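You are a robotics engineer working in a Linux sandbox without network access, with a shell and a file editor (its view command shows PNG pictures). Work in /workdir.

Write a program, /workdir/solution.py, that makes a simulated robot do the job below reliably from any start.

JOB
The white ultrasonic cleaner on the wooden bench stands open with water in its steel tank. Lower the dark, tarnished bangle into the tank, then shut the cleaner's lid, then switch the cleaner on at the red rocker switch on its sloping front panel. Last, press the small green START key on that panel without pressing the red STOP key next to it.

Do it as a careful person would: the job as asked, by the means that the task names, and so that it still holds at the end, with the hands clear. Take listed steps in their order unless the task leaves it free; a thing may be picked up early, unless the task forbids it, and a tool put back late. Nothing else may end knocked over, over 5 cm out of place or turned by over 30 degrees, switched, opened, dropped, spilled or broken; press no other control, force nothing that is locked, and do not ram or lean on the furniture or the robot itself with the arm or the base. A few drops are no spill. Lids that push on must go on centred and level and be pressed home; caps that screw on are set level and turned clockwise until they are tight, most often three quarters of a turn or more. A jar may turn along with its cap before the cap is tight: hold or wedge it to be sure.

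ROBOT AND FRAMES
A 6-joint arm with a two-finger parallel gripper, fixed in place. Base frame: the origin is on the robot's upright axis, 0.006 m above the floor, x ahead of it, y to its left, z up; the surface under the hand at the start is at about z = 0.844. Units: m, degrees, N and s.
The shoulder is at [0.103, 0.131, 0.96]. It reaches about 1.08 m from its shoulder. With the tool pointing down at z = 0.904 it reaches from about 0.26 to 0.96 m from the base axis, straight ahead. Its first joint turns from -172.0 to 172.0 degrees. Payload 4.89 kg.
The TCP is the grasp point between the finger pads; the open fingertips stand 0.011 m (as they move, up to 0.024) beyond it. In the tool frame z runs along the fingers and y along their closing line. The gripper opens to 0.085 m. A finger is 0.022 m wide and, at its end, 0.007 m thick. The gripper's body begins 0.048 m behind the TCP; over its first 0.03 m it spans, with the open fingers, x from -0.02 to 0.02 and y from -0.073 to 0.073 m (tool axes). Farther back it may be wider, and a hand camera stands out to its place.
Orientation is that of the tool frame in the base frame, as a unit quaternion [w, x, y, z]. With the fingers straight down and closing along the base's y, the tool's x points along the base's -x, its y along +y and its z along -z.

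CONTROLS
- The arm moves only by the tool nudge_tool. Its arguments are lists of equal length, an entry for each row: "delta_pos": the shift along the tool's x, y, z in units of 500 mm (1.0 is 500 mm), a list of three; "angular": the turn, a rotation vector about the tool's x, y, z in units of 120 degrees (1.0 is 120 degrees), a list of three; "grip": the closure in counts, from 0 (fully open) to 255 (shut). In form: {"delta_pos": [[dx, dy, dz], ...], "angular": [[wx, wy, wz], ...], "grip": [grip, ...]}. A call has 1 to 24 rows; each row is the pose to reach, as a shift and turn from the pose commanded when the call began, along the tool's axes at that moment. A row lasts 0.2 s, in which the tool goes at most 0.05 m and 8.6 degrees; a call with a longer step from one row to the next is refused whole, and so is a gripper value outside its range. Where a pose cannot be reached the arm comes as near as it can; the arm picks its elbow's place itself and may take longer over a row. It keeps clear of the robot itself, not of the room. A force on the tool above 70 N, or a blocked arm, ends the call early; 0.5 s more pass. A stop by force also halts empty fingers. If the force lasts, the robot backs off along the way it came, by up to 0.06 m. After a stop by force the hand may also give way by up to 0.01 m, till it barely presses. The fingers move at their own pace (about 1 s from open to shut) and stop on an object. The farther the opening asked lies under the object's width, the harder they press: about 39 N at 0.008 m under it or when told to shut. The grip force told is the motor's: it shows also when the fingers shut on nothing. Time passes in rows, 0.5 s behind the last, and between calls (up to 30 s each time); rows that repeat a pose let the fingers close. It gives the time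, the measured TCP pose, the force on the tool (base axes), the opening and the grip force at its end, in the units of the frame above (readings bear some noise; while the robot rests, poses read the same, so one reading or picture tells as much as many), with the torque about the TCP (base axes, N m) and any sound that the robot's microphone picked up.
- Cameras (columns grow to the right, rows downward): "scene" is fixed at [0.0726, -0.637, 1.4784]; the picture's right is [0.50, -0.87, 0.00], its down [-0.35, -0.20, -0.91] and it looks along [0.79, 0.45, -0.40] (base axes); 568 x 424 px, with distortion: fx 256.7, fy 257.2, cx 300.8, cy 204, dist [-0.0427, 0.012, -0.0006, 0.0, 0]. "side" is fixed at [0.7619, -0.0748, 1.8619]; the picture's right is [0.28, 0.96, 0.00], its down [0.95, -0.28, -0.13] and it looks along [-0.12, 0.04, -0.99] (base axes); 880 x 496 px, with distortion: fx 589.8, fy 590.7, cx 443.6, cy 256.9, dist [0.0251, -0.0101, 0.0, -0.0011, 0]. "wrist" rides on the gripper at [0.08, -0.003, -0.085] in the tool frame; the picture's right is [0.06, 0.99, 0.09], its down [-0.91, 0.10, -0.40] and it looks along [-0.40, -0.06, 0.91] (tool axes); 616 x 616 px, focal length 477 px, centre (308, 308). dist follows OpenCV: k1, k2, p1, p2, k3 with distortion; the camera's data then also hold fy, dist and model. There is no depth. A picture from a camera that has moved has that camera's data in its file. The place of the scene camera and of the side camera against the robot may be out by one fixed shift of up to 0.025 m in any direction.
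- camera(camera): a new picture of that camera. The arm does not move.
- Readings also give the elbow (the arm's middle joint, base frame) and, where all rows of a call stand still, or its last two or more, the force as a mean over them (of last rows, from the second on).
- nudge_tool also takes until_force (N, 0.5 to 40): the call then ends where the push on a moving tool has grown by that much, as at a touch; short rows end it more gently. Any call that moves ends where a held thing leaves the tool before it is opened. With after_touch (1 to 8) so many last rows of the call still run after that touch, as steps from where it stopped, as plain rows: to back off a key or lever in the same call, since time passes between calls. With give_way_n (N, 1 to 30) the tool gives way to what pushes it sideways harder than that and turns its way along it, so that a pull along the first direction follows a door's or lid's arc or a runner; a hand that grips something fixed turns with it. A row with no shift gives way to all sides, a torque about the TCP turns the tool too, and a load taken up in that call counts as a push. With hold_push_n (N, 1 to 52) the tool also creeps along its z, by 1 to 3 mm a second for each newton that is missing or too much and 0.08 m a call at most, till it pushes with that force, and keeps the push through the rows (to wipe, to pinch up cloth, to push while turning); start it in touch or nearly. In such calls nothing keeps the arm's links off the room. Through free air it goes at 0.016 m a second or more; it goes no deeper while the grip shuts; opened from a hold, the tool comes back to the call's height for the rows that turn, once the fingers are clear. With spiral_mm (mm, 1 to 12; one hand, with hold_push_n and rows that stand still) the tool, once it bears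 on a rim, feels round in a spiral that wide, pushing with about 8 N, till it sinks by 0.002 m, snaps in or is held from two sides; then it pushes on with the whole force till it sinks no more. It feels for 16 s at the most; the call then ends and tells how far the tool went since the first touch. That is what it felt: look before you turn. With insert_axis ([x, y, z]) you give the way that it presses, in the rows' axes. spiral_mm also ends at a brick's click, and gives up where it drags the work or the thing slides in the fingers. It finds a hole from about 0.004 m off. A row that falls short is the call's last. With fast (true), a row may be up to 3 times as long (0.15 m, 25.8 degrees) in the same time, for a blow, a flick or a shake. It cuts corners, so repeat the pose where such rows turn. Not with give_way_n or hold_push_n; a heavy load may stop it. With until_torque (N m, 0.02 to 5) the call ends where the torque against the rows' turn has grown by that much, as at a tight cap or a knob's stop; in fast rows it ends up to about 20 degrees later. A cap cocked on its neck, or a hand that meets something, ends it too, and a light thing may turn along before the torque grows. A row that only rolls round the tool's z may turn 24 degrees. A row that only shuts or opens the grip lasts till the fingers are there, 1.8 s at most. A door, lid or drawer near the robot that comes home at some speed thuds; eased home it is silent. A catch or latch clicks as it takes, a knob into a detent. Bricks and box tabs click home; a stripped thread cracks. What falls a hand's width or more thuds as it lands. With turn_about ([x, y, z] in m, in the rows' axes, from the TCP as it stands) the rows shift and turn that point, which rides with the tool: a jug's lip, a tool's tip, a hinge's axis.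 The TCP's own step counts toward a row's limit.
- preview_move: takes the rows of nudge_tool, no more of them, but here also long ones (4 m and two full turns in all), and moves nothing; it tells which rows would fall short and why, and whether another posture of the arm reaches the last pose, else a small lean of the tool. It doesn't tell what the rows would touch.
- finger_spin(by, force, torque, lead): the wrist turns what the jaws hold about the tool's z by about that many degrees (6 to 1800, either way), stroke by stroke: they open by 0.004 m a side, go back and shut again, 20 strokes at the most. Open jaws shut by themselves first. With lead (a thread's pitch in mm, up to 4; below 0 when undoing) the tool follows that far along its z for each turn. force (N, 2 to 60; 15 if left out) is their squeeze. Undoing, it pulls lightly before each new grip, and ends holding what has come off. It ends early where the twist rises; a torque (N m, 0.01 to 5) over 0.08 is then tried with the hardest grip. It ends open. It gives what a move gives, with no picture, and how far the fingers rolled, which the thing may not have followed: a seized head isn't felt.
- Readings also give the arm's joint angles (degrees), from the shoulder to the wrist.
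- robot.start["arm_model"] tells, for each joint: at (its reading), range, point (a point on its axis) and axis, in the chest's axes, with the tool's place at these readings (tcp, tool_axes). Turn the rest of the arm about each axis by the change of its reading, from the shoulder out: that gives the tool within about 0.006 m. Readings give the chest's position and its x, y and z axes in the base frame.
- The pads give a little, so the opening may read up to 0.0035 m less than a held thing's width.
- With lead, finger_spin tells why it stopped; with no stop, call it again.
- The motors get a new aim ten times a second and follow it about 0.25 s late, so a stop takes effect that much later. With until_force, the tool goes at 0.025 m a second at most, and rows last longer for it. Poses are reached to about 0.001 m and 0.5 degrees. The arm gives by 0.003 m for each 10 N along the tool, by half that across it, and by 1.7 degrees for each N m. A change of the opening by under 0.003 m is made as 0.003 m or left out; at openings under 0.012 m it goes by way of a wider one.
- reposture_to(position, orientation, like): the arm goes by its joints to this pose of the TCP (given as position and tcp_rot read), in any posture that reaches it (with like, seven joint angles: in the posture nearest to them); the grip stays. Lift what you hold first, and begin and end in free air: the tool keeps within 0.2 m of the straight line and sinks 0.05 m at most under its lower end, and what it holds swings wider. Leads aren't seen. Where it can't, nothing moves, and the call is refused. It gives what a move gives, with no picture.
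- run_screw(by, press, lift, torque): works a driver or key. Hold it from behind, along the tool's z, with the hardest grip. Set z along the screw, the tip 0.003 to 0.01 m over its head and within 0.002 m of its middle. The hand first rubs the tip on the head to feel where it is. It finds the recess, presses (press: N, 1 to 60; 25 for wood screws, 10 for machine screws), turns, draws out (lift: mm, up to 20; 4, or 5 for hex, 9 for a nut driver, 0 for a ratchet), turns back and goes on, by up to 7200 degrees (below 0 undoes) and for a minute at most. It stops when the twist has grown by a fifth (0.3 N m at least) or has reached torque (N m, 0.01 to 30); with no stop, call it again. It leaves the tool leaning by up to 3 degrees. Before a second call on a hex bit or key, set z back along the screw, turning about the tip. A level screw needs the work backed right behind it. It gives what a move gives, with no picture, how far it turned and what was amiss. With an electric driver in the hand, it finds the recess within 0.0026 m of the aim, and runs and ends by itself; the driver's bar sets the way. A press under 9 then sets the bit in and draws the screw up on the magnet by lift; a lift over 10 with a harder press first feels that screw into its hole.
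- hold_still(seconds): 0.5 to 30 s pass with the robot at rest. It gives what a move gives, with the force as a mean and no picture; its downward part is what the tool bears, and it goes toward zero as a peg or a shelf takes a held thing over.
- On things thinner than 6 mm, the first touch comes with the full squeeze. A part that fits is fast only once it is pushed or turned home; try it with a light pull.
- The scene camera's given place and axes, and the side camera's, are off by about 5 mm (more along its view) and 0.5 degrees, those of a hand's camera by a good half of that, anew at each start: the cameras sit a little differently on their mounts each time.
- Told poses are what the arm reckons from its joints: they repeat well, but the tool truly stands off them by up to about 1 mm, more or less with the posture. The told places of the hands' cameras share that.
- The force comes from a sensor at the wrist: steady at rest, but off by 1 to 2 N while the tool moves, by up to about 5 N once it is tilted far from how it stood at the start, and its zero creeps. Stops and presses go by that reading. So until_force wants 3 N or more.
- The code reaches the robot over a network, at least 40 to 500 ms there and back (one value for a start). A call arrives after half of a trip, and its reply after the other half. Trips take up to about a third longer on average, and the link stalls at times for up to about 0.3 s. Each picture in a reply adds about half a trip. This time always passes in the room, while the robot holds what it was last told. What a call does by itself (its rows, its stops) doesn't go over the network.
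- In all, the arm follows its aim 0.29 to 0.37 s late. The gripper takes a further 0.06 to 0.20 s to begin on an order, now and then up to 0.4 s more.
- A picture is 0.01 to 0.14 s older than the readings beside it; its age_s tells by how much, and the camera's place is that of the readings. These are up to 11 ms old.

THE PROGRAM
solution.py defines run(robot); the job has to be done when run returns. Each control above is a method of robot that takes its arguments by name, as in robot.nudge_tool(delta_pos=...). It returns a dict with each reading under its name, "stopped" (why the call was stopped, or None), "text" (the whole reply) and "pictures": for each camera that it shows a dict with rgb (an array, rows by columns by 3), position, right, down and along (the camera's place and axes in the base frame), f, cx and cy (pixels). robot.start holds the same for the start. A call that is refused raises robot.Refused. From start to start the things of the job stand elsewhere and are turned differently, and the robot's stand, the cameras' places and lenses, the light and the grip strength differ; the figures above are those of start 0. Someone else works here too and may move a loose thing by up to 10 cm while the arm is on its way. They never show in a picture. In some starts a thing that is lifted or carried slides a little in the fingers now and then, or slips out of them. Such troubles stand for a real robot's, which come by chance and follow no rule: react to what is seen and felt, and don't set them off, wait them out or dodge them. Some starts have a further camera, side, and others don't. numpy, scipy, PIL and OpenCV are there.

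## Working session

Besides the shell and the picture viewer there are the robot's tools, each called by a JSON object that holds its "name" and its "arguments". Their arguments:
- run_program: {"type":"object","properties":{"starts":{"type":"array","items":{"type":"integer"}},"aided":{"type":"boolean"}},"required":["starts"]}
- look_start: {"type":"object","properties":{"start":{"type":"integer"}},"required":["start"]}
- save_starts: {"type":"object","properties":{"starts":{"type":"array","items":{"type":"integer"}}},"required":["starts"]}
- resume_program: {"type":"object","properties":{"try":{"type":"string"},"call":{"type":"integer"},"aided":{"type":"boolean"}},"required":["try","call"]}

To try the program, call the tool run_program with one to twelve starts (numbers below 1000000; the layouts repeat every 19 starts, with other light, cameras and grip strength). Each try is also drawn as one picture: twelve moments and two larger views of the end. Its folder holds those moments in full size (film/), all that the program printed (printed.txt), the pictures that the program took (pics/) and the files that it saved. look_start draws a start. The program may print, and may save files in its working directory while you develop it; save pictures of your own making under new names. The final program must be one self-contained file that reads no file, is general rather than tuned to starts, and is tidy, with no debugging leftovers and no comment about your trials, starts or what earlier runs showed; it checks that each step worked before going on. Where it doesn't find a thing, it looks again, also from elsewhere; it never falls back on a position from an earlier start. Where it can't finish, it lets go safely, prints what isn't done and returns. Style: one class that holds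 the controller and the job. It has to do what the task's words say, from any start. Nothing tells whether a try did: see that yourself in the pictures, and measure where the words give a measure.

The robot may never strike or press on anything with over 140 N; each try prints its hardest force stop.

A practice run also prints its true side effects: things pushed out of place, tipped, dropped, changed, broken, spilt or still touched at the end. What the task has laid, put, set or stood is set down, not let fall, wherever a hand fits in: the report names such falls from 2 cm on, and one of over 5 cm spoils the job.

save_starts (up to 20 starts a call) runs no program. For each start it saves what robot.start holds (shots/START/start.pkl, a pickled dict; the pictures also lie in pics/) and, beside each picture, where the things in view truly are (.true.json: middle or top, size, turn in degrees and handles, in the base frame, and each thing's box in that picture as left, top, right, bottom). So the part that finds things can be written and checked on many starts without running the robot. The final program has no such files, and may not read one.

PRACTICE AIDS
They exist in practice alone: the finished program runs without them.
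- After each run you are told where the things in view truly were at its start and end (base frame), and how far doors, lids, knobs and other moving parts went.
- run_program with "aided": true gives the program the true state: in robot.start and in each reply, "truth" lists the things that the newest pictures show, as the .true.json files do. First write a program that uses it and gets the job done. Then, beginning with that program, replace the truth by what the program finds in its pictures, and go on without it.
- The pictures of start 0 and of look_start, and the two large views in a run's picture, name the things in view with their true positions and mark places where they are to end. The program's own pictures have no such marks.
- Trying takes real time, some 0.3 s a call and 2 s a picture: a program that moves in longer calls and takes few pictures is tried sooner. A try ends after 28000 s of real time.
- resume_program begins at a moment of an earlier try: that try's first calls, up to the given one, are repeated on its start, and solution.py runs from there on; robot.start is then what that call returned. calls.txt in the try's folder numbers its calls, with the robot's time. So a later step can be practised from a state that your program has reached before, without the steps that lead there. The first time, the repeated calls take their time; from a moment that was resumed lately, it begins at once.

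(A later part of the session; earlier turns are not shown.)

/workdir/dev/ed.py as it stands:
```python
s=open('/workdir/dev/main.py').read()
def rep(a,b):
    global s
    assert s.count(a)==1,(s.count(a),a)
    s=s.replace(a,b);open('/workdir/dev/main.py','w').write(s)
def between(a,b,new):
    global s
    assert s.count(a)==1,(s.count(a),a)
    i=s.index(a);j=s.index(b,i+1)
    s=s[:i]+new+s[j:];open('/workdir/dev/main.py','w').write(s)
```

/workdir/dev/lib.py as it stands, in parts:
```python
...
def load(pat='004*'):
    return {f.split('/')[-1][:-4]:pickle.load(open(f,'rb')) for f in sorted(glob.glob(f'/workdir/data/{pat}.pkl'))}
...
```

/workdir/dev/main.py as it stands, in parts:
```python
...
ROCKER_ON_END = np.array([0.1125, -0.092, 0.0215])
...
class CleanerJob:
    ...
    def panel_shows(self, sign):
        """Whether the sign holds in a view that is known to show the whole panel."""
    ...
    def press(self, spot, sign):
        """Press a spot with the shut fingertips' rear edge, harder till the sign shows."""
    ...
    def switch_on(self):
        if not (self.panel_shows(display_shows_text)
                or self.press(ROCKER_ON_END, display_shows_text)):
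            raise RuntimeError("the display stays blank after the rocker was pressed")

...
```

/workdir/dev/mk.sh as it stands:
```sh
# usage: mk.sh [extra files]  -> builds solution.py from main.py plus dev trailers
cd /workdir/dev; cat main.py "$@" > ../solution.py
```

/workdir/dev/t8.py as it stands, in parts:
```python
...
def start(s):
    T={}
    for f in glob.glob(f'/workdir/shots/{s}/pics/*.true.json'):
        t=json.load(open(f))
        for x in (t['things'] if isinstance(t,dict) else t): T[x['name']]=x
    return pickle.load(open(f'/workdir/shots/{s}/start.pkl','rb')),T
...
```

View /workdir/runs/014_start6/film.png

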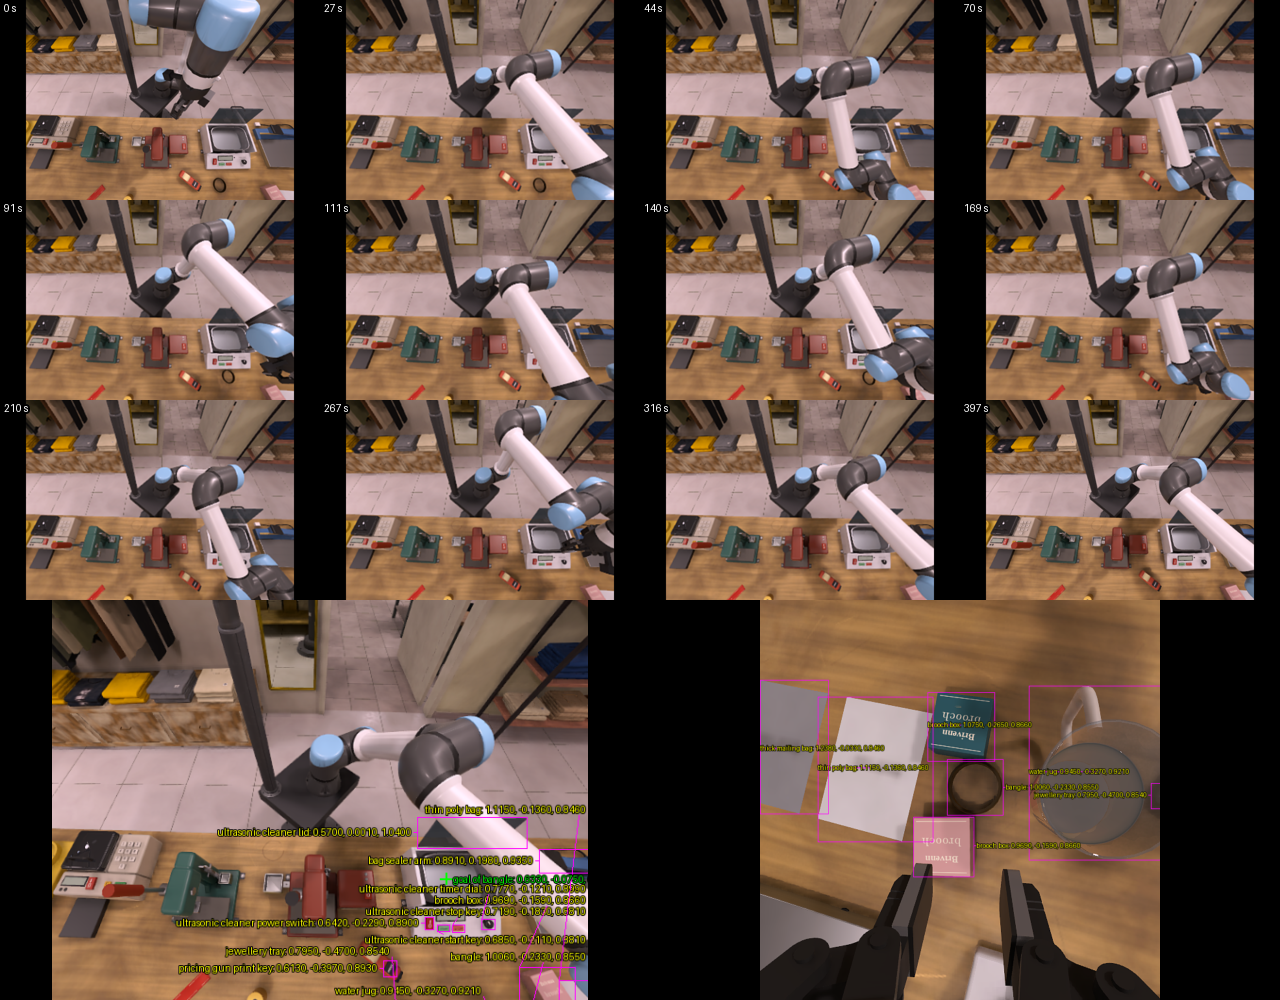

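```bash
cd /workdir && grep -E "^(plan_grasp|flat_ring|take)" runs/014_start6/log.txt | tail -18 | sed -E 's/^([a-z_]+)\(.*\) -> /\1 /' | cut -c1-140; cat runs/014_start*/log.txt | grep -c "^DROP"
```

```text
flat_ring (0.594,([ 0.3595  0.1849 -0.0255],[0. 0. 1.]))  [0.1s pic57]
flat_ring (0.571,([ 0.3602  0.1848 -0.0255],[0. 0. 1.]))  [0.1s pic59]
flat_ring (0.669,([ 0.3602  0.1843 -0.0255],[0. 0. 1.]))  [0.1s pic61]
plan_grasp None  [0.4s pic61]
flat_ring (0.657,([ 0.36    0.1838 -0.0255],[0. 0. 1.]))  [0.1s pic63]
plan_grasp grasp(h=-130 tilt=36 off=[ 0.     -0.0325  0.0208] cost=1.89)  [0.4s pic63]
take False  [0.1s pic64]
flat_ring (0.671,([ 0.3601  0.1846 -0.0255],[0. 0. 1.]))  [0.1s pic66]
plan_grasp None  [0.4s pic66]
flat_ring (0.683,([ 0.3603  0.1843 -0.0255],[0. 0. 1.]))  [0.1s pic68]
plan_grasp None  [0.4s pic68]
flat_ring (0.674,([ 0.3597  0.1841 -0.0255],[0. 0. 1.]))  [0.1s pic70]
plan_grasp grasp(h=50 tilt=36 off=[0.     0.0325 0.0208] cost=2.49)  [0.4s pic70]
take False  [0.1s pic71]
flat_ring (0.667,([ 0.3605  0.1843 -0.0255],[0. 0. 1.]))  [0.1s pic73]
plan_grasp None  [0.4s pic73]
flat_ring (0.685,([ 0.3601  0.1841 -0.0255],[0. 0. 1.]))  [0.1s pic75]
plan_grasp None  [0.4s pic75]
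35
```

```bash
cd /workdir && grep -n -A8 "plan_grasp.*tilt=36" runs/014_start6/log.txt | sed -E 's/([a-z_]+)\(.*\) -> /\1 /' | cut -c1-170 | head -40; grep -h "track score" runs/014_start*/log.txt runs/013*/log.txt runs/010*/log.txt runs/007*/log.txt | awk '{print $3}' | sort -n | head -30 | tr '\n' ' '; python3 - <<'EOF'
import pickle,cv2,numpy as np
D=pickle.load(open('runs/014_start6/data.pkl','rb'))
ims=[cv2.resize(cv2.imdecode(D[i]['pic']['rgb'],1)[...,::-1],(440,440)) for i in (63,64,71)]
cv2.imwrite('viz/far.jpg',np.hstack(ims))
EOF
```

```text
203:plan_grasp grasp(h=-130 tilt=36 off=[ 0.     -0.0325  0.0208] cost=1.89)  [0.4s pic63]
204-  . t=323.1 n=1  [0.2945 0.1491 0.2328] w=0.0304 gf=0 q6=-161 el=34 
205-  . t=328.9 n=24  [0.3079 0.1722 0.0317] w=0.0304 gf=0 q6=-20 el=62 
206-   track score 0.59 d=[-0.2  1.7  0. ]
207-  . t=331.1 n=7 4 [0.3096 0.1747 0.0304] w=0.0304 gf=0 q6=-20 el=62 ['stopped in row 4: TOUCH']
208-  . t=332.3 n=1  [0.3075 0.1719 0.0303] w=0.0304 gf=1 q6=-20 el=63 
209-take False  [0.1s pic64]
210-  . t=335.9 n=13  [0.2881 0.1198 0.2262] w=0.0304 gf=0 q6=-82 el=39 
211-  . t=339.6 n=11  [0.2942 0.1484 0.2325] w=0.0304 gf=0 q6=-161 el=35 
--
224:plan_grasp grasp(h=50 tilt=36 off=[0.     0.0325 0.0208] cost=2.49)  [0.4s pic70]
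225-  . t=358.0 n=1  [0.2948 0.1481 0.2331] w=0.0304 gf=0 q6=-161 el=34 
226-  . t=363.9 n=24  [0.302  0.1621 0.1937] w=0.0304 gf=0 q6=14 el=47 
227-  . t=369.7 n=24  [0.3076 0.1729 0.0317] w=0.0304 gf=0 q6=160 el=62 
228-   track score 0.72 d=[-0.3  0.5  0. ]
229-  . t=371.8 n=7 4 [0.3092 0.1747 0.0304] w=0.0304 gf=0 q6=160 el=62 ['stopped in row 3: TOUCH']
230-  . t=373.0 n=1  [0.3069 0.1721 0.0303] w=0.0304 gf=0 q6=160 el=63 
231-take False  [0.1s pic71]
232-  . t=378.9 n=24  [0.2954 0.1421 0.1998] w=0.0304 gf=0 q6=13 el=46 
0.02 0.09 0.10 0.10 0.18 0.45 0.48 0.54 0.55 0.56 0.57 0.59 0.60 0.60 0.61 0.62 0.63 0.63 0.64 0.64 0.64 0.65 0.65 0.66 0.66 0.66 0.66 0.67 0.67 0.67 
```

View /workdir/viz/far.jpg

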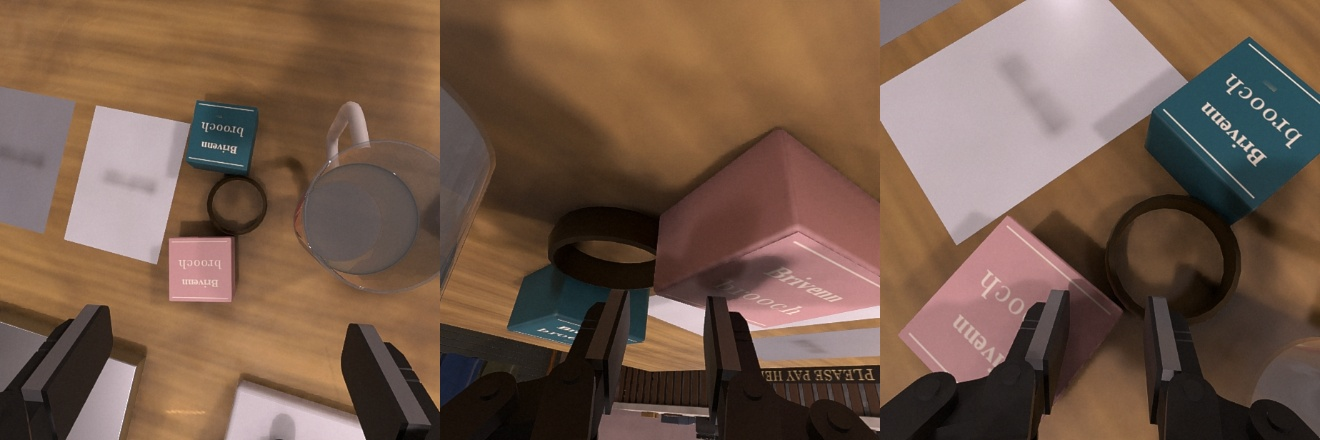

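```bash
cd /workdir && python3 - <<'EOF'
import glob, json, pickle, collections
c=collections.Counter(); fs=[]
for f in glob.glob('shots/*/start.pkl'):
    p=pickle.load(open(f,'rb'))['pictures']['wrist']; c[(tuple(sorted(p)),p['rgb'].shape,p['cx'],p['cy'])]+=1; fs.append(p['f'])
print(c, min(fs), max(fs))
c=collections.Counter()
for d in glob.glob('runs/012_*'):
    j=json.load(open(sorted(glob.glob(d+'/pics/*wrist.json'))[0])); c[tuple(sorted(j))]+=1
print(c)
EOF
cd dev && cat > e22.py <<'EOF'
from ed import *
rep('''        if not (self.panel_shows(display_shows_text)
                or self.press(ROCKER_ON_END, display_shows_text)):
''','''        if not self.press(ROCKER_ON_END, display_shows_text):
''')
EOF
python3 e22.py && sh mk.sh && cd .. && python3 -c "import solution" && cmp solution.py dev/main.py && python3 - <<'EOF'
import ast,re
src=open('/workdir/solution.py').read(); t=ast.parse(src)
names=set()
for n in ast.walk(t):
    if isinstance(n,(ast.FunctionDef,ast.ClassDef)): names.add(n.name)
    if isinstance(n,ast.Name) and isinstance(n.ctx,ast.Store): names.add(n.id)
print('used once:',[n for n in names if len(re.findall(r'\b%s\b'%n,src))<2])
print(re.findall(r'truth|open\(|pickle|imwrite|debug',src))
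EOF
```

```text
Counter({(('age_s', 'along', 'cx', 'cy', 'down', 'f', 'position', 'rgb', 'right'), (616, 616, 3), 308.0, 308.0): 39}) 414.0 514.8
Counter({('age_s', 'along', 'cx', 'cy', 'down', 'f', 'position', 'right'): 10})
used once: ['__init__']
[]
```

{"name": "run_program", "arguments": {"starts": [110,111,112,113,114,115,116,117,118,4021,77345,901234]}}

```text
start 110: the program ran to its end; ended at 121 s after 64 calls; force stops 0; side effects: none; picture: runs/015_start110/film.png
truly, at the start (base frame, m): bangle middle [0.879, -0.26, 0.864], turned -174.0 degrees; cleaner tank top [0.721, -0.029, 0.89], turned 45.0 degrees; ultrasonic cleaner lid middle [0.663, 0.029, 1.051], turned to 88.4 degrees (shut 0.0, open 100.0); ultrasonic cleaner power switch middle [0.742, -0.181, 0.899], turned to -7.0 degrees (shut -7.0, open 7.0); ultrasonic cleaner start key middle [0.783, -0.161, 0.891], slid to -0.0 (shut 0.0, open 0.003); ultrasonic cleaner stop key middle [0.815, -0.13, 0.891], slid to -0.0 (shut 0.0, open 0.003)
truly, at the end (base frame, m): bangle middle [0.719, -0.026, 0.898], turned -167.0 degrees; cleaner tank top [0.721, -0.029, 0.89], turned 45.0 degrees; ultrasonic cleaner lid middle [0.719, -0.028, 0.97], turned to -0.0 degrees (shut 0.0, open 100.0); ultrasonic cleaner power switch middle [0.742, -0.181, 0.9], turned to 7.0 degrees (shut -7.0, open 7.0); ultrasonic cleaner start key middle [0.783, -0.161, 0.891], slid to -0.0 (shut 0.0, open 0.003); ultrasonic cleaner stop key middle [0.815, -0.13, 0.891], slid to -0.0 (shut 0.0, open 0.003); ultrasonic cleaner timer dial middle [0.867, -0.063, 0.909], turned to 0.0 degrees (shut 0.0, open 60.0); pricing gun print key middle [0.71, -0.314, 0.903], slid to -0.0 (shut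 0.0, open 0.003); pricing gun middle [0.71, -0.337, 0.878], turned 178.0 degrees; water jug middle [1.053, -0.256, 0.931], turned 51.0 degrees; foil press power switch middle [0.558, -0.249, 0.92], turned to -7.0 degrees (shut -7.0, open 7.0); brooch box middle [1.095, -0.113, 0.875], turned 38.0 degrees; jewellery tray middle [0.947, -0.435, 0.863], turned 26.0 degrees; foil press ram middle [0.483, -0.4, 0.983], slid to -0.0 (shut 0.0, open 0.042); brooch box middle [1.188, -0.195, 0.875], turned 31.0 degrees; foil press bed middle [0.483, -0.4, 0.891], slid to -0.0 (shut 0.0, open 0.007)
truly, parts that move: ultrasonic cleaner lid turns from 0 (shut) to 100 (open) degrees: 88.4 at the start, -0 to 88.4 on the way, -0 at the end; ultrasonic cleaner power switch turns from -7 (shut) to 7 (open) degrees: -7 at the start, -7 to 7 on the way, 7 at the end; ultrasonic cleaner start key slides from 0 (shut) to 3 (open) mm: -0 at the start, -0 to 2.7 on the way, -0 at the end; ultrasonic cleaner stop key slides from 0 (shut) to 3 (open) mm: -0 at the start, -0 to -0 on the way, -0 at the end; ultrasonic cleaner timer dial turns from 0 (shut) to 60 (open) degrees: 0 at the start, 0 to 0 on the way, 0 at the end; pricing gun print key slides from 0 (shut) to 3 (open) mm: -0 at the start, -0 to -0 on the way, -0 at the end; foil press power switch turns from -7 (shut) to 7 (open) degrees: -7 at the start, -7 to -7 on the way, -7 at the end; foil press ram slides from 0 (shut) to 42 (open) mm: -0 at the start, -0 to -0 on the way, -0 at the end
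Done: the bangle is in the tank, the lid is shut and the cleaner is running.

start 111: the program ran to its end; ended at 124 s after 64 calls; force stops 0; side effects: none; picture: runs/015_start111/film.png
truly, at the start (base frame, m): bangle middle [0.837, -0.218, 0.867], turned -162.0 degrees; cleaner tank top [0.731, -0.017, 0.892], turned 44.0 degrees; ultrasonic cleaner lid middle [0.673, 0.043, 1.054], turned to 89.5 degrees (shut 0.0, open 100.0); ultrasonic cleaner power switch middle [0.75, -0.17, 0.902], turned to -7.0 degrees (shut -7.0, open 7.0); ultrasonic cleaner start key middle [0.792, -0.15, 0.893], slid to -0.0 (shut 0.0, open 0.003); ultrasonic cleaner stop key middle [0.824, -0.119, 0.893], slid to -0.0 (shut 0.0, open 0.003); foil press lever middle [0.449, -0.402, 1.14], turned to -0.0 degrees (shut 0.0, open 70.0); foil press ram middle [0.487, -0.384, 0.985], slid to -0.0 (shut 0.0, open 0.042); foil press power switch middle [0.565, -0.234, 0.922], turned to -7.0 degrees (shut -7.0, open 7.0)
truly, at the end (base frame, m): bangle middle [0.729, -0.015, 0.901], turned -150.0 degrees; cleaner tank top [0.731, -0.017, 0.892], turned 44.0 degrees; ultrasonic cleaner lid middle [0.73, -0.016, 0.973], turned to -0.0 degrees (shut 0.0, open 100.0); ultrasonic cleaner power switch middle [0.75, -0.17, 0.902], turned to 7.0 degrees (shut -7.0, open 7.0); ultrasonic cleaner start key middle [0.792, -0.15, 0.893], slid to -0.0 (shut 0.0, open 0.003); ultrasonic cleaner stop key middle [0.824, -0.119, 0.893], slid to -0.0 (shut 0.0, open 0.003); ultrasonic cleaner timer dial middle [0.877, -0.054, 0.911], turned to 0.0 degrees (shut 0.0, open 60.0); pricing gun print key middle [0.763, -0.371, 0.905], slid to -0.0 (shut 0.0, open 0.003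); foil press power switch middle [0.565, -0.234, 0.922], turned to -7.0 degrees (shut -7.0, open 7.0); pricing gun middle [0.742, -0.38, 0.88], turned 113.0 degrees; water jug middle [1.097, -0.265, 0.933], turned -52.0 degrees; brooch box middle [1.083, -0.107, 0.878], turned 74.0 degrees; jewellery tray middle [0.934, -0.425, 0.866], turned 92.0 degrees; foil press ram middle [0.487, -0.384, 0.985], slid to -0.0 (shut 0.0, open 0.042); wallet middle [0.797, -0.525, 0.864], turned 82.0 degrees; brooch box middle [1.196, -0.201, 0.878], turned 40.0 degrees
truly, parts that move: ultrasonic cleaner lid turns from 0 (shut) to 100 (open) degrees: 89.5 at the start, -0 to 89.5 on the way, -0 at the end; ultrasonic cleaner power switch turns from -7 (shut) to 7 (open) degrees: -7 at the start, -7 to 7 on the way, 7 at the end; ultrasonic cleaner start key slides from 0 (shut) to 3 (open) mm: -0 at the start, -0 to 3 on the way, -0 at the end; ultrasonic cleaner stop key slides from 0 (shut) to 3 (open) mm: -0 at the start, -0 to -0 on the way, -0 at the end; foil press lever turns from 0 (shut) to 70 (open) degrees: -0 at the start, -0 to -0 on the way, -0 at the end; foil press ram slides from 0 (shut) to 42 (open) mm: -0 at the start, -0 to -0 on the way, -0 at the end; foil press power switch turns from -7 (shut) to 7 (open) degrees: -7 at the start, -7 to -7 on the way, -7 at the end; ultrasonic cleaner timer dial turns from 0 (shut) to 60 (open) degrees: 0 at the start, 0 to 0 on the way, 0 at the end
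Done: the bangle is in the tank, the lid is shut and the cleaner is running.

start 112: the program ran to its end; ended at 136 s after 76 calls; force stops 0; side effects: none; picture: runs/015_start112/film.png
truly, at the start (base frame, m): bangle middle [0.813, -0.229, 0.862], turned -34.0 degrees; cleaner tank top [0.664, -0.018, 0.887], turned 46.0 degrees; ultrasonic cleaner lid middle [0.601, 0.044, 1.049], turned to 92.6 degrees (shut 0.0, open 100.0); ultrasonic cleaner power switch middle [0.688, -0.17, 0.897], turned to -7.0 degrees (shut -7.0, open 7.0); ultrasonic cleaner start key middle [0.729, -0.149, 0.888], slid to -0.0 (shut 0.0, open 0.003); ultrasonic cleaner stop key middle [0.759, -0.117, 0.888], slid to -0.0 (shut 0.0, open 0.003)
truly, at the end (base frame, m): bangle middle [0.66, -0.015, 0.896], turned 12.0 degrees; cleaner tank top [0.664, -0.018, 0.887], turned 46.0 degrees; ultrasonic cleaner lid middle [0.663, -0.016, 0.968], turned to -0.0 degrees (shut 0.0, open 100.0); ultrasonic cleaner power switch middle [0.687, -0.17, 0.898], turned to 7.0 degrees (shut -7.0, open 7.0); ultrasonic cleaner start key middle [0.729, -0.149, 0.888], slid to -0.0 (shut 0.0, open 0.003); ultrasonic cleaner stop key middle [0.759, -0.117, 0.888], slid to -0.0 (shut 0.0, open 0.003); ultrasonic cleaner timer dial middle [0.811, -0.05, 0.907], turned to 0.0 degrees (shut 0.0, open 60.0); pricing gun print key middle [0.739, -0.317, 0.901], slid to -0.0 (shut 0.0, open 0.003); pricing gun middle [0.716, -0.317, 0.876], turned 91.0 degrees; foil press power switch middle [0.504, -0.24, 0.918], turned to -7.0 degrees (shut -7.0, open 7.0); water jug middle [1.006, -0.24, 0.928], turned 5.0 degrees; brooch box middle [0.999, -0.1, 0.873], turned 26.0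 degrees; jewellery tray middle [0.904, -0.427, 0.861], turned 100.0 degrees; wallet middle [0.732, -0.49, 0.859], turned 41.0 degrees; foil press ram middle [0.431, -0.392, 0.981], slid to -0.0 (shut 0.0, open 0.042); brooch box middle [1.119, -0.163, 0.873], turned 46.0 degrees
truly, parts that move: ultrasonic cleaner lid turns from 0 (shut) to 100 (open) degrees: 92.6 at the start, -0 to 92.6 on the way, -0 at the end; ultrasonic cleaner power switch turns from -7 (shut) to 7 (open) degrees: -7 at the start, -7 to 7 on the way, 7 at the end; ultrasonic cleaner start key slides from 0 (shut) to 3 (open) mm: -0 at the start, -0 to 3 on the way, -0 at the end; ultrasonic cleaner stop key slides from 0 (shut) to 3 (open) mm: -0 at the start, -0 to -0 on the way, -0 at the end; ultrasonic cleaner timer dial turns from 0 (shut) to 60 (open) degrees: 0 at the start, 0 to 0 on the way, 0 at the end; pricing gun print key slides from 0 (shut) to 3 (open) mm: -0 at the start, -0 to -0 on the way, -0 at the end; foil press power switch turns from -7 (shut) to 7 (open) degrees: -7 at the start, -7 to -7 on the way, -7 at the end; foil press ram slides from 0 (shut) to 42 (open) mm: -0 at the start, -0 to -0 on the way, -0 at the end
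Done: the bangle is in the tank, the lid is shut and the cleaner is running.

start 113: the program ran to its end; ended at 129 s after 64 calls; force stops 0; side effects: none; picture: runs/015_start113/film.png
truly, at the start (base frame, m): bangle middle [0.836, -0.112, 0.859], turned 27.0 degrees; cleaner tank top [0.701, 0.055, 0.884], turned 51.0 degrees; ultrasonic cleaner lid middle [0.633, 0.11, 1.046], turned to 91.6 degrees (shut 0.0, open 100.0); ultrasonic cleaner power switch middle [0.741, -0.093, 0.894], turned to -7.0 degrees (shut -7.0, open 7.0); ultrasonic cleaner start key middle [0.779, -0.068, 0.885], slid to -0.0 (shut 0.0, open 0.003); ultrasonic cleaner stop key middle [0.806, -0.033, 0.885], slid to -0.0 (shut 0.0, open 0.003); foil press lever middle [0.473, -0.363, 1.132], turned to -0.0 degrees (shut 0.0, open 70.0); foil press ram middle [0.509, -0.341, 0.977], slid to -0.0 (shut 0.0, open 0.042); foil press power switch middle [0.566, -0.182, 0.915], turned to -7.0 degrees (shut -7.0, open 7.0); foil press bed middle [0.509, -0.341, 0.885], slid to -0.0 (shut 0.0, open 0.007)
truly, at the end (base frame, m): bangle middle [0.698, 0.057, 0.893], turned 40.0 degrees; cleaner tank top [0.701, 0.055, 0.884], turned 51.0 degrees; ultrasonic cleaner lid middle [0.7, 0.057, 0.965], turned to -0.0 degrees (shut 0.0, open 100.0); ultrasonic cleaner power switch middle [0.74, -0.093, 0.894], turned to 7.0 degrees (shut -7.0, open 7.0); ultrasonic cleaner start key middle [0.779, -0.068, 0.885], slid to -0.0 (shut 0.0, open 0.003); ultrasonic cleaner stop key middle [0.806, -0.033, 0.885], slid to -0.0 (shut 0.0, open 0.003); ultrasonic cleaner timer dial middle [0.851, 0.039, 0.903], turned to 0.0 degrees (shut 0.0, open 60.0); pricing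 gun print key middle [0.746, -0.301, 0.898], slid to -0.0 (shut 0.0, open 0.003); foil press power switch middle [0.566, -0.182, 0.915], turned to -7.0 degrees (shut -7.0, open 7.0); pricing gun middle [0.725, -0.31, 0.873], turned 113.0 degrees; water jug middle [1.091, -0.152, 0.925], turned 22.0 degrees; brooch box middle [1.059, 0.027, 0.87], turned 103.0 degrees; jewellery tray middle [0.965, -0.335, 0.858], turned 109.0 degrees; foil press ram middle [0.509, -0.341, 0.977], slid to -0.0 (shut 0.0, open 0.042); brooch box middle [1.169, -0.042, 0.87], turned 51.0 degrees; wallet middle [0.829, -0.428, 0.856], turned 37.0 degrees
truly, parts that move: ultrasonic cleaner lid turns from 0 (shut) to 100 (open) degrees: 91.6 at the start, -0 to 91.6 on the way, -0 at the end; ultrasonic cleaner power switch turns from -7 (shut) to 7 (open) degrees: -7 at the start, -7 to 7 on the way, 7 at the end; ultrasonic cleaner start key slides from 0 (shut) to 3 (open) mm: -0 at the start, -0 to 1.8 on the way, -0 at the end; ultrasonic cleaner stop key slides from 0 (shut) to 3 (open) mm: -0 at the start, -0 to -0 on the way, -0 at the end; foil press lever turns from 0 (shut) to 70 (open) degrees: -0 at the start, -0 to -0 on the way, -0 at the end; foil press ram slides from 0 (shut) to 42 (open) mm: -0 at the start, -0 to -0 on the way, -0 at the end; foil press power switch turns from -7 (shut) to 7 (open) degrees: -7 at the start, -7 to -7 on the way, -7 at the end; foil press bed slides from 0 (shut) to 7 (open) mm: -0 at the start, -0 to -0 on the way, -0 at the end
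Done: the bangle is in the tank, the lid is shut and the cleaner is running.

start 114: the program ran to its end; ended at 114 s after 64 calls; force stops 0; side effects: none; picture: runs/015_start114/film.png
truly, at the start (base frame, m): bangle middle [0.88, -0.203, 0.853], turned -46.0 degrees; cleaner tank top [0.718, 0.029, 0.878], turned 48.0 degrees; ultrasonic cleaner lid middle [0.644, 0.095, 1.038], turned to 100.0 degrees (shut 0.0, open 100.0); ultrasonic cleaner power switch middle [0.749, -0.121, 0.888], turned to -7.0 degrees (shut -7.0, open 7.0); ultrasonic cleaner start key middle [0.789, -0.098, 0.879], slid to -0.0 (shut 0.0, open 0.003); ultrasonic cleaner stop key middle [0.818, -0.065, 0.879], slid to -0.0 (shut 0.0, open 0.003); foil press lever middle [0.467, -0.377, 1.126], turned to -0.0 degrees (shut 0.0, open 70.0); foil press ram middle [0.504, -0.356, 0.971], slid to -0.0 (shut 0.0, open 0.042); foil press power switch middle [0.57, -0.2, 0.908], turned to -7.0 degrees (shut -7.0, open 7.0); foil press bed middle [0.504, -0.356, 0.879], slid to -0.0 (shut 0.0, open 0.007); pricing gun print key middle [0.777, -0.331, 0.891], slid to -0.0 (shut 0.0, open 0.003); pricing gun middle [0.757, -0.341, 0.866], turned 115.0 degrees
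truly, at the end (base frame, m): bangle middle [0.715, 0.032, 0.887], turned -48.0 degrees; cleaner tank top [0.718, 0.029, 0.878], turned 48.0 degrees; ultrasonic cleaner lid middle [0.717, 0.031, 0.959], turned to -0.0 degrees (shut 0.0, open 100.0); ultrasonic cleaner power switch middle [0.749, -0.121, 0.888], turned to 7.0 degrees (shut -7.0, open 7.0); ultrasonic cleaner start key middle [0.789, -0.098, 0.879], slid to -0.0 (shut 0.0, open 0.003); ultrasonic cleaner stop key middle [0.818, -0.065, 0.879], slid to -0.0 (shut 0.0, open 0.003); ultrasonic cleaner timer dial middle [0.867, 0.005, 0.897], turned to 0.0 degrees (shut 0.0, open 60.0); pricing gun print key middle [0.777, -0.331, 0.891], slid to -0.0 (shut 0.0, open 0.003); water jug middle [1.064, -0.175, 0.919], turned 26.0 degrees; foil press power switch middle [0.57, -0.2, 0.908], turned to -7.0 degrees (shut -7.0, open 7.0); pricing gun middle [0.757, -0.341, 0.866], turned 115.0 degrees; brooch box middle [1.084, -0.009, 0.864], turned 58.0 degrees; jewellery tray middle [0.966, -0.331, 0.852], turned 3.0 degrees; brooch box middle [1.18, -0.093, 0.864], turned 48.0 degrees; foil press bed middle [0.504, -0.356, 0.879], slid to -0.0 (shut 0.0, open 0.007); foil press lever middle [0.467, -0.377, 1.126], turned to -0.0 degrees (shut 0.0, open 70.0)
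truly, parts that move: ultrasonic cleaner lid turns from 0 (shut) to 100 (open) degrees: 100 at the start, -0 to 100 on the way, -0 at the end; ultrasonic cleaner power switch turns from -7 (shut) to 7 (open) degrees: -7 at the start, -7 to 7 on the way, 7 at the end; ultrasonic cleaner start key slides from 0 (shut) to 3 (open) mm: -0 at the start, -0 to 2.4 on the way, -0 at the end; ultrasonic cleaner stop key slides from 0 (shut) to 3 (open) mm: -0 at the start, -0 to -0 on the way, -0 at the end; foil press lever turns from 0 (shut) to 70 (open) degrees: -0 at the start, -0 to -0 on the way, -0 at the end; foil press ram slides from 0 (shut) to 42 (open) mm: -0 at the start, -0 to -0 on the way, -0 at the end; foil press power switch turns from -7 (shut) to 7 (open) degrees: -7 at the start, -7 to -7 on the way, -7 at the end; foil press bed slides from 0 (shut) to 7 (open) mm: -0 at the start, -0 to -0 on the way, -0 at the end
Done: the bangle is in the tank, the lid is shut and the cleaner is running.

start 115: the program ran to its end; ended at 137 s after 77 calls; force stops 0; side effects: none; picture: runs/015_start115/film.png
truly, at the start (base frame, m): bangle middle [0.88, -0.159, 0.853], turned 169.0 degrees; cleaner tank top [0.705, 0.048, 0.879], turned 50.0 degrees; ultrasonic cleaner lid middle [0.642, 0.101, 1.04], turned to 88.6 degrees (shut 0.0, open 100.0); ultrasonic cleaner power switch middle [0.741, -0.101, 0.888], turned to -7.0 degrees (shut -7.0, open 7.0); ultrasonic cleaner start key middle [0.78, -0.077, 0.88], slid to -0.0 (shut 0.0, open 0.003); ultrasonic cleaner stop key middle [0.808, -0.043, 0.88], slid to -0.0 (shut 0.0, open 0.003); foil press lever middle [0.468, -0.366, 1.127], turned to -0.0 degrees (shut 0.0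, open 70.0); foil press ram middle [0.504, -0.344, 0.972], slid to -0.0 (shut 0.0, open 0.042); foil press power switch middle [0.565, -0.186, 0.909], turned to -7.0 degrees (shut -7.0, open 7.0); foil press bed middle [0.504, -0.344, 0.88], slid to -0.0 (shut 0.0, open 0.007)
truly, at the end (base frame, m): bangle middle [0.701, 0.052, 0.887], turned -90.0 degrees; cleaner tank top [0.705, 0.048, 0.879], turned 50.0 degrees; ultrasonic cleaner lid middle [0.703, 0.05, 0.959], turned to -0.0 degrees (shut 0.0, open 100.0); ultrasonic cleaner power switch middle [0.741, -0.101, 0.889], turned to 7.0 degrees (shut -7.0, open 7.0); ultrasonic cleaner start key middle [0.78, -0.077, 0.88], slid to -0.0 (shut 0.0, open 0.003); ultrasonic cleaner stop key middle [0.808, -0.043, 0.88], slid to -0.0 (shut 0.0, open 0.003); ultrasonic cleaner timer dial middle [0.854, 0.028, 0.898], turned to 0.0 degrees (shut 0.0, open 60.0); pricing gun print key middle [0.786, -0.224, 0.892], slid to -0.0 (shut 0.0, open 0.003); pricing gun middle [0.763, -0.223, 0.867], turned 87.0 degrees; water jug middle [1.039, -0.095, 0.92], turned -10.0 degrees; foil press power switch middle [0.565, -0.186, 0.909], turned to -7.0 degrees (shut -7.0, open 7.0); brooch box middle [1.093, 0.006, 0.864], turned 40.0 degrees; jewellery tray middle [0.984, -0.324, 0.852], turned 13.0 degrees; foil press ram middle [0.504, -0.344, 0.972], slid to -0.0 (shut 0.0, open 0.042); wallet middle [0.8, -0.43, 0.85], turned 80.0 degrees; brooch box middle [1.17, -0.058, 0.864], turned 50.0 degrees
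truly, parts that move: ultrasonic cleaner lid turns from 0 (shut) to 100 (open) degrees: 88.6 at the start, -0 to 88.6 on the way, -0 at the end; ultrasonic cleaner power switch turns from -7 (shut) to 7 (open) degrees: -7 at the start, -7 to 7 on the way, 7 at the end; ultrasonic cleaner start key slides from 0 (shut) to 3 (open) mm: -0 at the start, -0 to 2.5 on the way, -0 at the end; ultrasonic cleaner stop key slides from 0 (shut) to 3 (open) mm: -0 at the start, -0 to -0 on the way, -0 at the end; foil press lever turns from 0 (shut) to 70 (open) degrees: -0 at the start, -0 to -0 on the way, -0 at the end; foil press ram slides from 0 (shut) to 42 (open) mm: -0 at the start, -0 to -0 on the way, -0 at the end; foil press power switch turns from -7 (shut) to 7 (open) degrees: -7 at the start, -7 to -7 on the way, -7 at the end; foil press bed slides from 0 (shut) to 7 (open) mm: -0 at the start, -0 to -0 on the way, -0 at the end
Done: the bangle is in the tank, the lid is shut and the cleaner is running.

start 116: the program ran to its end; ended at 127 s after 64 calls; force stops 0; side effects: none; picture: runs/015_start116/film.png
truly, at the start (base frame, m): bangle middle [0.862, -0.131, 0.855], turned 82.0 degrees; cleaner tank top [0.739, 0.05, 0.88], turned 49.0 degrees; ultrasonic cleaner lid middle [0.674, 0.106, 1.041], turned to 90.3 degrees (shut 0.0, open 100.0); ultrasonic cleaner power switch middle [0.771, -0.1, 0.89], turned to -7.0 degrees (shut -7.0, open 7.0); ultrasonic cleaner start key middle [0.811, -0.076, 0.881], slid to -0.0 (shut 0.0, open 0.003); ultrasonic cleaner stop key middle [0.84, -0.043, 0.881], slid to -0.0 (shut 0.0, open 0.003); foil press lever middle [0.493, -0.359, 1.128], turned to -0.0 degrees (shut 0.0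, open 70.0); snap press lever middle [0.277, -0.609, 1.119], turned to -0.0 degrees (shut 0.0, open 70.0); foil press ram middle [0.53, -0.338, 0.973], slid to -0.0 (shut 0.0, open 0.042)
truly, at the end (base frame, m): bangle middle [0.735, 0.052, 0.889], turned 92.0 degrees; cleaner tank top [0.739, 0.05, 0.88], turned 49.0 degrees; ultrasonic cleaner lid middle [0.737, 0.051, 0.96], turned to -0.0 degrees (shut 0.0, open 100.0); ultrasonic cleaner power switch middle [0.771, -0.1, 0.89], turned to 7.0 degrees (shut -7.0, open 7.0); ultrasonic cleaner start key middle [0.811, -0.076, 0.881], slid to -0.0 (shut 0.0, open 0.003); ultrasonic cleaner stop key middle [0.84, -0.043, 0.881], slid to -0.0 (shut 0.0, open 0.003); ultrasonic cleaner timer dial middle [0.887, 0.027, 0.899], turned to 0.0 degrees (shut 0.0, open 60.0); water jug middle [1.084, -0.125, 0.921], turned 6.0 degrees; pricing gun print key middle [0.816, -0.313, 0.893], slid to -0.0 (shut 0.0, open 0.003); foil press power switch middle [0.593, -0.181, 0.91], turned to -7.0 degrees (shut -7.0, open 7.0); pricing gun middle [0.803, -0.332, 0.868], turned 144.0 degrees; brooch box middle [1.098, 0.006, 0.866], turned 20.0 degrees; jewellery tray middle [0.993, -0.3, 0.854], turned 52.0 degrees; foil press ram middle [0.53, -0.338, 0.973], slid to -0.0 (shut 0.0, open 0.042); brooch box middle [1.201, -0.066, 0.866], turned 49.0 degrees; foil press bed middle [0.53, -0.338, 0.881], slid to -0.0 (shut 0.0, open 0.007)
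truly, parts that move: ultrasonic cleaner lid turns from 0 (shut) to 100 (open) degrees: 90.3 at the start, -0 to 90.3 on the way, -0 at the end; ultrasonic cleaner power switch turns from -7 (shut) to 7 (open) degrees: -7 at the start, -7 to 7 on the way, 7 at the end; ultrasonic cleaner start key slides from 0 (shut) to 3 (open) mm: -0 at the start, -0 to 2 on the way, -0 at the end; ultrasonic cleaner stop key slides from 0 (shut) to 3 (open) mm: -0 at the start, -0 to -0 on the way, -0 at the end; foil press lever turns from 0 (shut) to 70 (open) degrees: -0 at the start, -0 to -0 on the way, -0 at the end; snap press lever turns from 0 (shut) to 70 (open) degrees: -0 at the start, -0 to -0 on the way, -0 at the end; foil press ram slides from 0 (shut) to 42 (open) mm: -0 at the start, -0 to -0 on the way, -0 at the end; foil press power switch turns from -7 (shut) to 7 (open) degrees: -7 at the start, -7 to -7 on the way, -7 at the end
Done: the bangle is in the tank, the lid is shut and the cleaner is running.

start 117: the program ran to its end; ended at 132 s after 64 calls; force stops 0; side effects: none; picture: runs/015_start117/film.png
truly, at the start (base frame, m): bangle middle [0.815, -0.181, 0.853], turned 148.0 degrees; cleaner tank top [0.682, 0.022, 0.879], turned 47.0 degrees; ultrasonic cleaner lid middle [0.61, 0.09, 1.039], turned to 100.0 degrees (shut 0.0, open 100.0); ultrasonic cleaner power switch middle [0.71, -0.129, 0.888], turned to -7.0 degrees (shut -7.0, open 7.0); ultrasonic cleaner start key middle [0.751, -0.106, 0.88], slid to -0.0 (shut 0.0, open 0.003); ultrasonic cleaner stop key middle [0.78, -0.074, 0.88], slid to -0.0 (shut 0.0, open 0.003); foil press lever middle [0.423, -0.378, 1.127], turned to -0.0 degrees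 (shut 0.0, open 70.0); foil press ram middle [0.46, -0.358, 0.972], slid to -0.0 (shut 0.0, open 0.042); foil press bed middle [0.46, -0.358, 0.88], slid to -0.0 (shut 0.0, open 0.007); foil press power switch middle [0.529, -0.204, 0.909], turned to -7.0 degrees (shut -7.0, open 7.0); snap press bed middle [0.236, -0.6, 0.88], slid to -0.0 (shut 0.0, open 0.007)
truly, at the end (base frame, m): bangle middle [0.679, 0.026, 0.887], turned 157.0 degrees; cleaner tank top [0.682, 0.022, 0.879], turned 47.0 degrees; ultrasonic cleaner lid middle [0.681, 0.024, 0.959], turned to -0.0 degrees (shut 0.0, open 100.0); ultrasonic cleaner power switch middle [0.71, -0.128, 0.889], turned to 7.0 degrees (shut -7.0, open 7.0); ultrasonic cleaner start key middle [0.751, -0.106, 0.88], slid to -0.0 (shut 0.0, open 0.003); ultrasonic cleaner stop key middle [0.78, -0.074, 0.88], slid to -0.0 (shut 0.0, open 0.003); ultrasonic cleaner timer dial middle [0.83, -0.005, 0.898], turned to 0.0 degrees (shut 0.0, open 60.0); water jug middle [1.0, -0.144, 0.92], turned -26.0 degrees; foil press power switch middle [0.529, -0.204, 0.909], turned to -7.0 degrees (shut -7.0, open 7.0); pricing gun print key middle [0.736, -0.355, 0.892], slid to -0.0 (shut 0.0, open 0.003); jewellery tray middle [0.914, -0.311, 0.852], turned 2.0 degrees; pricing gun middle [0.723, -0.374, 0.867], turned 146.0 degrees; brooch box middle [1.057, -0.029, 0.864], turned 56.0 degrees; brooch box middle [1.141, -0.11, 0.864], turned 47.0 degrees; foil press bed middle [0.46, -0.358, 0.88], slid to -0.0 (shut 0.0, open 0.007); foil press lever middle [0.423, -0.378, 1.127], turned to -0.0 degrees (shut 0.0, open 70.0)
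truly, parts that move: ultrasonic cleaner lid turns from 0 (shut) to 100 (open) degrees: 100 at the start, -0 to 100 on the way, -0 at the end; ultrasonic cleaner power switch turns from -7 (shut) to 7 (open) degrees: -7 at the start, -7 to 7 on the way, 7 at the end; ultrasonic cleaner start key slides from 0 (shut) to 3 (open) mm: -0 at the start, -0 to 1.9 on the way, -0 at the end; ultrasonic cleaner stop key slides from 0 (shut) to 3 (open) mm: -0 at the start, -0 to -0 on the way, -0 at the end; foil press lever turns from 0 (shut) to 70 (open) degrees: -0 at the start, -0 to -0 on the way, -0 at the end; foil press ram slides from 0 (shut) to 42 (open) mm: -0 at the start, -0 to -0 on the way, -0 at the end; foil press bed slides from 0 (shut) to 7 (open) mm: -0 at the start, -0 to -0 on the way, -0 at the end; foil press power switch turns from -7 (shut) to 7 (open) degrees: -7 at the start, -7 to -7 on the way, -7 at the end
Done: the bangle is in the tank, the lid is shut and the cleaner is running.

start 118: the program ran to its end; ended at 116 s after 64 calls; force stops 0; side effects: none; picture: runs/015_start118/film.png
truly, at the start (base frame, m): bangle middle [0.805, -0.169, 0.854], turned -44.0 degrees; cleaner tank top [0.635, 0.059, 0.879], turned 50.0 degrees; ultrasonic cleaner lid middle [0.566, 0.118, 1.04], turned to 94.1 degrees (shut 0.0, open 100.0); ultrasonic cleaner power switch middle [0.669, -0.091, 0.889], turned to -7.0 degrees (shut -7.0, open 7.0); ultrasonic cleaner start key middle [0.709, -0.066, 0.88], slid to -0.0 (shut 0.0, open 0.003); ultrasonic cleaner stop key middle [0.737, -0.033, 0.88], slid to -0.0 (shut 0.0, open 0.003); foil press lever middle [0.393, -0.352, 1.127], turned to -0.0 degrees (shut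 0.0, open 70.0); foil press ram middle [0.429, -0.33, 0.972], slid to -0.0 (shut 0.0, open 0.042); foil press bed middle [0.429, -0.33, 0.88], slid to -0.0 (shut 0.0, open 0.007); foil press power switch middle [0.491, -0.173, 0.909], turned to -7.0 degrees (shut -7.0, open 7.0); snap press lever middle [0.179, -0.603, 1.118], turned to -0.0 degrees (shut 0.0, open 70.0); pricing gun print key middle [0.646, -0.264, 0.892], slid to -0.0 (shut 0.0, open 0.003); pricing gun middle [0.631, -0.282, 0.867], turned 141.0 degrees
truly, at the end (base frame, m): bangle middle [0.633, 0.063, 0.888], turned -27.0 degrees; cleaner tank top [0.635, 0.059, 0.879], turned 50.0 degrees; ultrasonic cleaner lid middle [0.633, 0.061, 0.96], turned to -0.0 degrees (shut 0.0, open 100.0); ultrasonic cleaner power switch middle [0.669, -0.09, 0.889], turned to 7.0 degrees (shut -7.0, open 7.0); ultrasonic cleaner start key middle [0.709, -0.066, 0.88], slid to -0.0 (shut 0.0, open 0.003); ultrasonic cleaner stop key middle [0.737, -0.033, 0.88], slid to -0.0 (shut 0.0, open 0.003); ultrasonic cleaner timer dial middle [0.784, 0.038, 0.898], turned to 0.0 degrees (shut 0.0, open 60.0); water jug middle [0.961, -0.107, 0.92], turned -8.0 degrees; pricing gun print key middle [0.646, -0.264, 0.892], slid to -0.0 (shut 0.0, open 0.003); foil press power switch middle [0.491, -0.173, 0.909], turned to -7.0 degrees (shut -7.0, open 7.0); pricing gun middle [0.631, -0.282, 0.867], turned 141.0 degrees; brooch box middle [1.004, 0.004, 0.865], turned 84.0 degrees; jewellery tray middle [0.906, -0.315, 0.853], turned 86.0 degrees; foil press ram middle [0.429, -0.33, 0.972], slid to -0.0 (shut 0.0, open 0.042); brooch box middle [1.112, -0.058, 0.865], turned 47.0 degrees; foil press bed middle [0.429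, -0.33, 0.88], slid to -0.0 (shut 0.0, open 0.007)
truly, parts that move: ultrasonic cleaner lid turns from 0 (shut) to 100 (open) degrees: 94.1 at the start, -0 to 94.1 on the way, -0 at the end; ultrasonic cleaner power switch turns from -7 (shut) to 7 (open) degrees: -7 at the start, -7 to 7 on the way, 7 at the end; ultrasonic cleaner start key slides from 0 (shut) to 3 (open) mm: -0 at the start, -0 to 3 on the way, -0 at the end; ultrasonic cleaner stop key slides from 0 (shut) to 3 (open) mm: -0 at the start, -0 to -0 on the way, -0 at the end; foil press lever turns from 0 (shut) to 70 (open) degrees: -0 at the start, -0 to -0 on the way, -0 at the end; foil press ram slides from 0 (shut) to 42 (open) mm: -0 at the start, -0 to -0 on the way, -0 at the end; foil press bed slides from 0 (shut) to 7 (open) mm: -0 at the start, -0 to -0 on the way, -0 at the end; foil press power switch turns from -7 (shut) to 7 (open) degrees: -7 at the start, -7 to -7 on the way, -7 at the end
Done: the bangle is in the tank, the lid is shut and the cleaner is running.

start 4021: the program ran to its end; ended at 125 s after 64 calls; force stops 0; side effects: none; picture: runs/015_start4021/film.png
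truly, at the start (base frame, m): bangle middle [0.822, -0.141, 0.865], turned -45.0 degrees; cleaner tank top [0.702, 0.036, 0.89], turned 52.0 degrees; ultrasonic cleaner lid middle [0.627, 0.095, 1.051], turned to 98.0 degrees (shut 0.0, open 100.0); ultrasonic cleaner power switch middle [0.742, -0.113, 0.9], turned to -7.0 degrees (shut -7.0, open 7.0); ultrasonic cleaner start key middle [0.78, -0.087, 0.892], slid to -0.0 (shut 0.0, open 0.003); ultrasonic cleaner stop key middle [0.808, -0.052, 0.892], slid to -0.0 (shut 0.0, open 0.003); foil press lever middle [0.476, -0.384, 1.139], turned to -0.0 degrees (shut 0.0, open 70.0); foil press power switch middle [0.568, -0.202, 0.921], turned to -7.0 degrees (shut -7.0, open 7.0)
truly, at the end (base frame, m): bangle middle [0.699, 0.039, 0.899], turned -48.0 degrees; cleaner tank top [0.702, 0.036, 0.89], turned 52.0 degrees; ultrasonic cleaner lid middle [0.7, 0.037, 0.971], turned to -0.0 degrees (shut 0.0, open 100.0); ultrasonic cleaner power switch middle [0.742, -0.112, 0.901], turned to 7.0 degrees (shut -7.0, open 7.0); ultrasonic cleaner start key middle [0.78, -0.087, 0.892], slid to -0.0 (shut 0.0, open 0.003); ultrasonic cleaner stop key middle [0.808, -0.052, 0.892], slid to -0.0 (shut 0.0, open 0.003); ultrasonic cleaner timer dial middle [0.852, 0.02, 0.91], turned to 0.0 degrees (shut 0.0, open 60.0); pricing gun print key middle [0.797, -0.308, 0.904], slid to -0.0 (shut 0.0, open 0.003); water jug middle [1.049, -0.121, 0.932], turned 23.0 degrees; foil press power switch middle [0.568, -0.202, 0.921], turned to -7.0 degrees (shut -7.0, open 7.0); pricing gun middle [0.79, -0.33, 0.879], turned 161.0 degrees; brooch box middle [1.079, -0.007, 0.876], turned 28.0 degrees; jewellery tray middle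 [0.996, -0.328, 0.864], turned 44.0 degrees; foil press lever middle [0.476, -0.384, 1.139], turned to -0.0 degrees (shut 0.0, open 70.0)
truly, parts that move: ultrasonic cleaner lid turns from 0 (shut) to 100 (open) degrees: 98 at the start, -0 to 98 on the way, -0 at the end; ultrasonic cleaner power switch turns from -7 (shut) to 7 (open) degrees: -7 at the start, -7 to 7 on the way, 7 at the end; ultrasonic cleaner start key slides from 0 (shut) to 3 (open) mm: -0 at the start, -0 to 2.1 on the way, -0 at the end; ultrasonic cleaner stop key slides from 0 (shut) to 3 (open) mm: -0 at the start, -0 to -0 on the way, -0 at the end; foil press lever turns from 0 (shut) to 70 (open) degrees: -0 at the start, -0 to -0 on the way, -0 at the end; foil press power switch turns from -7 (shut) to 7 (open) degrees: -7 at the start, -7 to -7 on the way, -7 at the end; ultrasonic cleaner timer dial turns from 0 (shut) to 60 (open) degrees: 0 at the start, 0 to 0 on the way, 0 at the end; pricing gun print key slides from 0 (shut) to 3 (open) mm: -0 at the start, -0 to -0 on the way, -0 at the end
Done: the bangle is in the tank, the lid is shut and the cleaner is running.

start 77345: the program ran to its end; ended at 123 s after 64 calls; force stops 0; side effects: none; picture: runs/015_start77345/film.png
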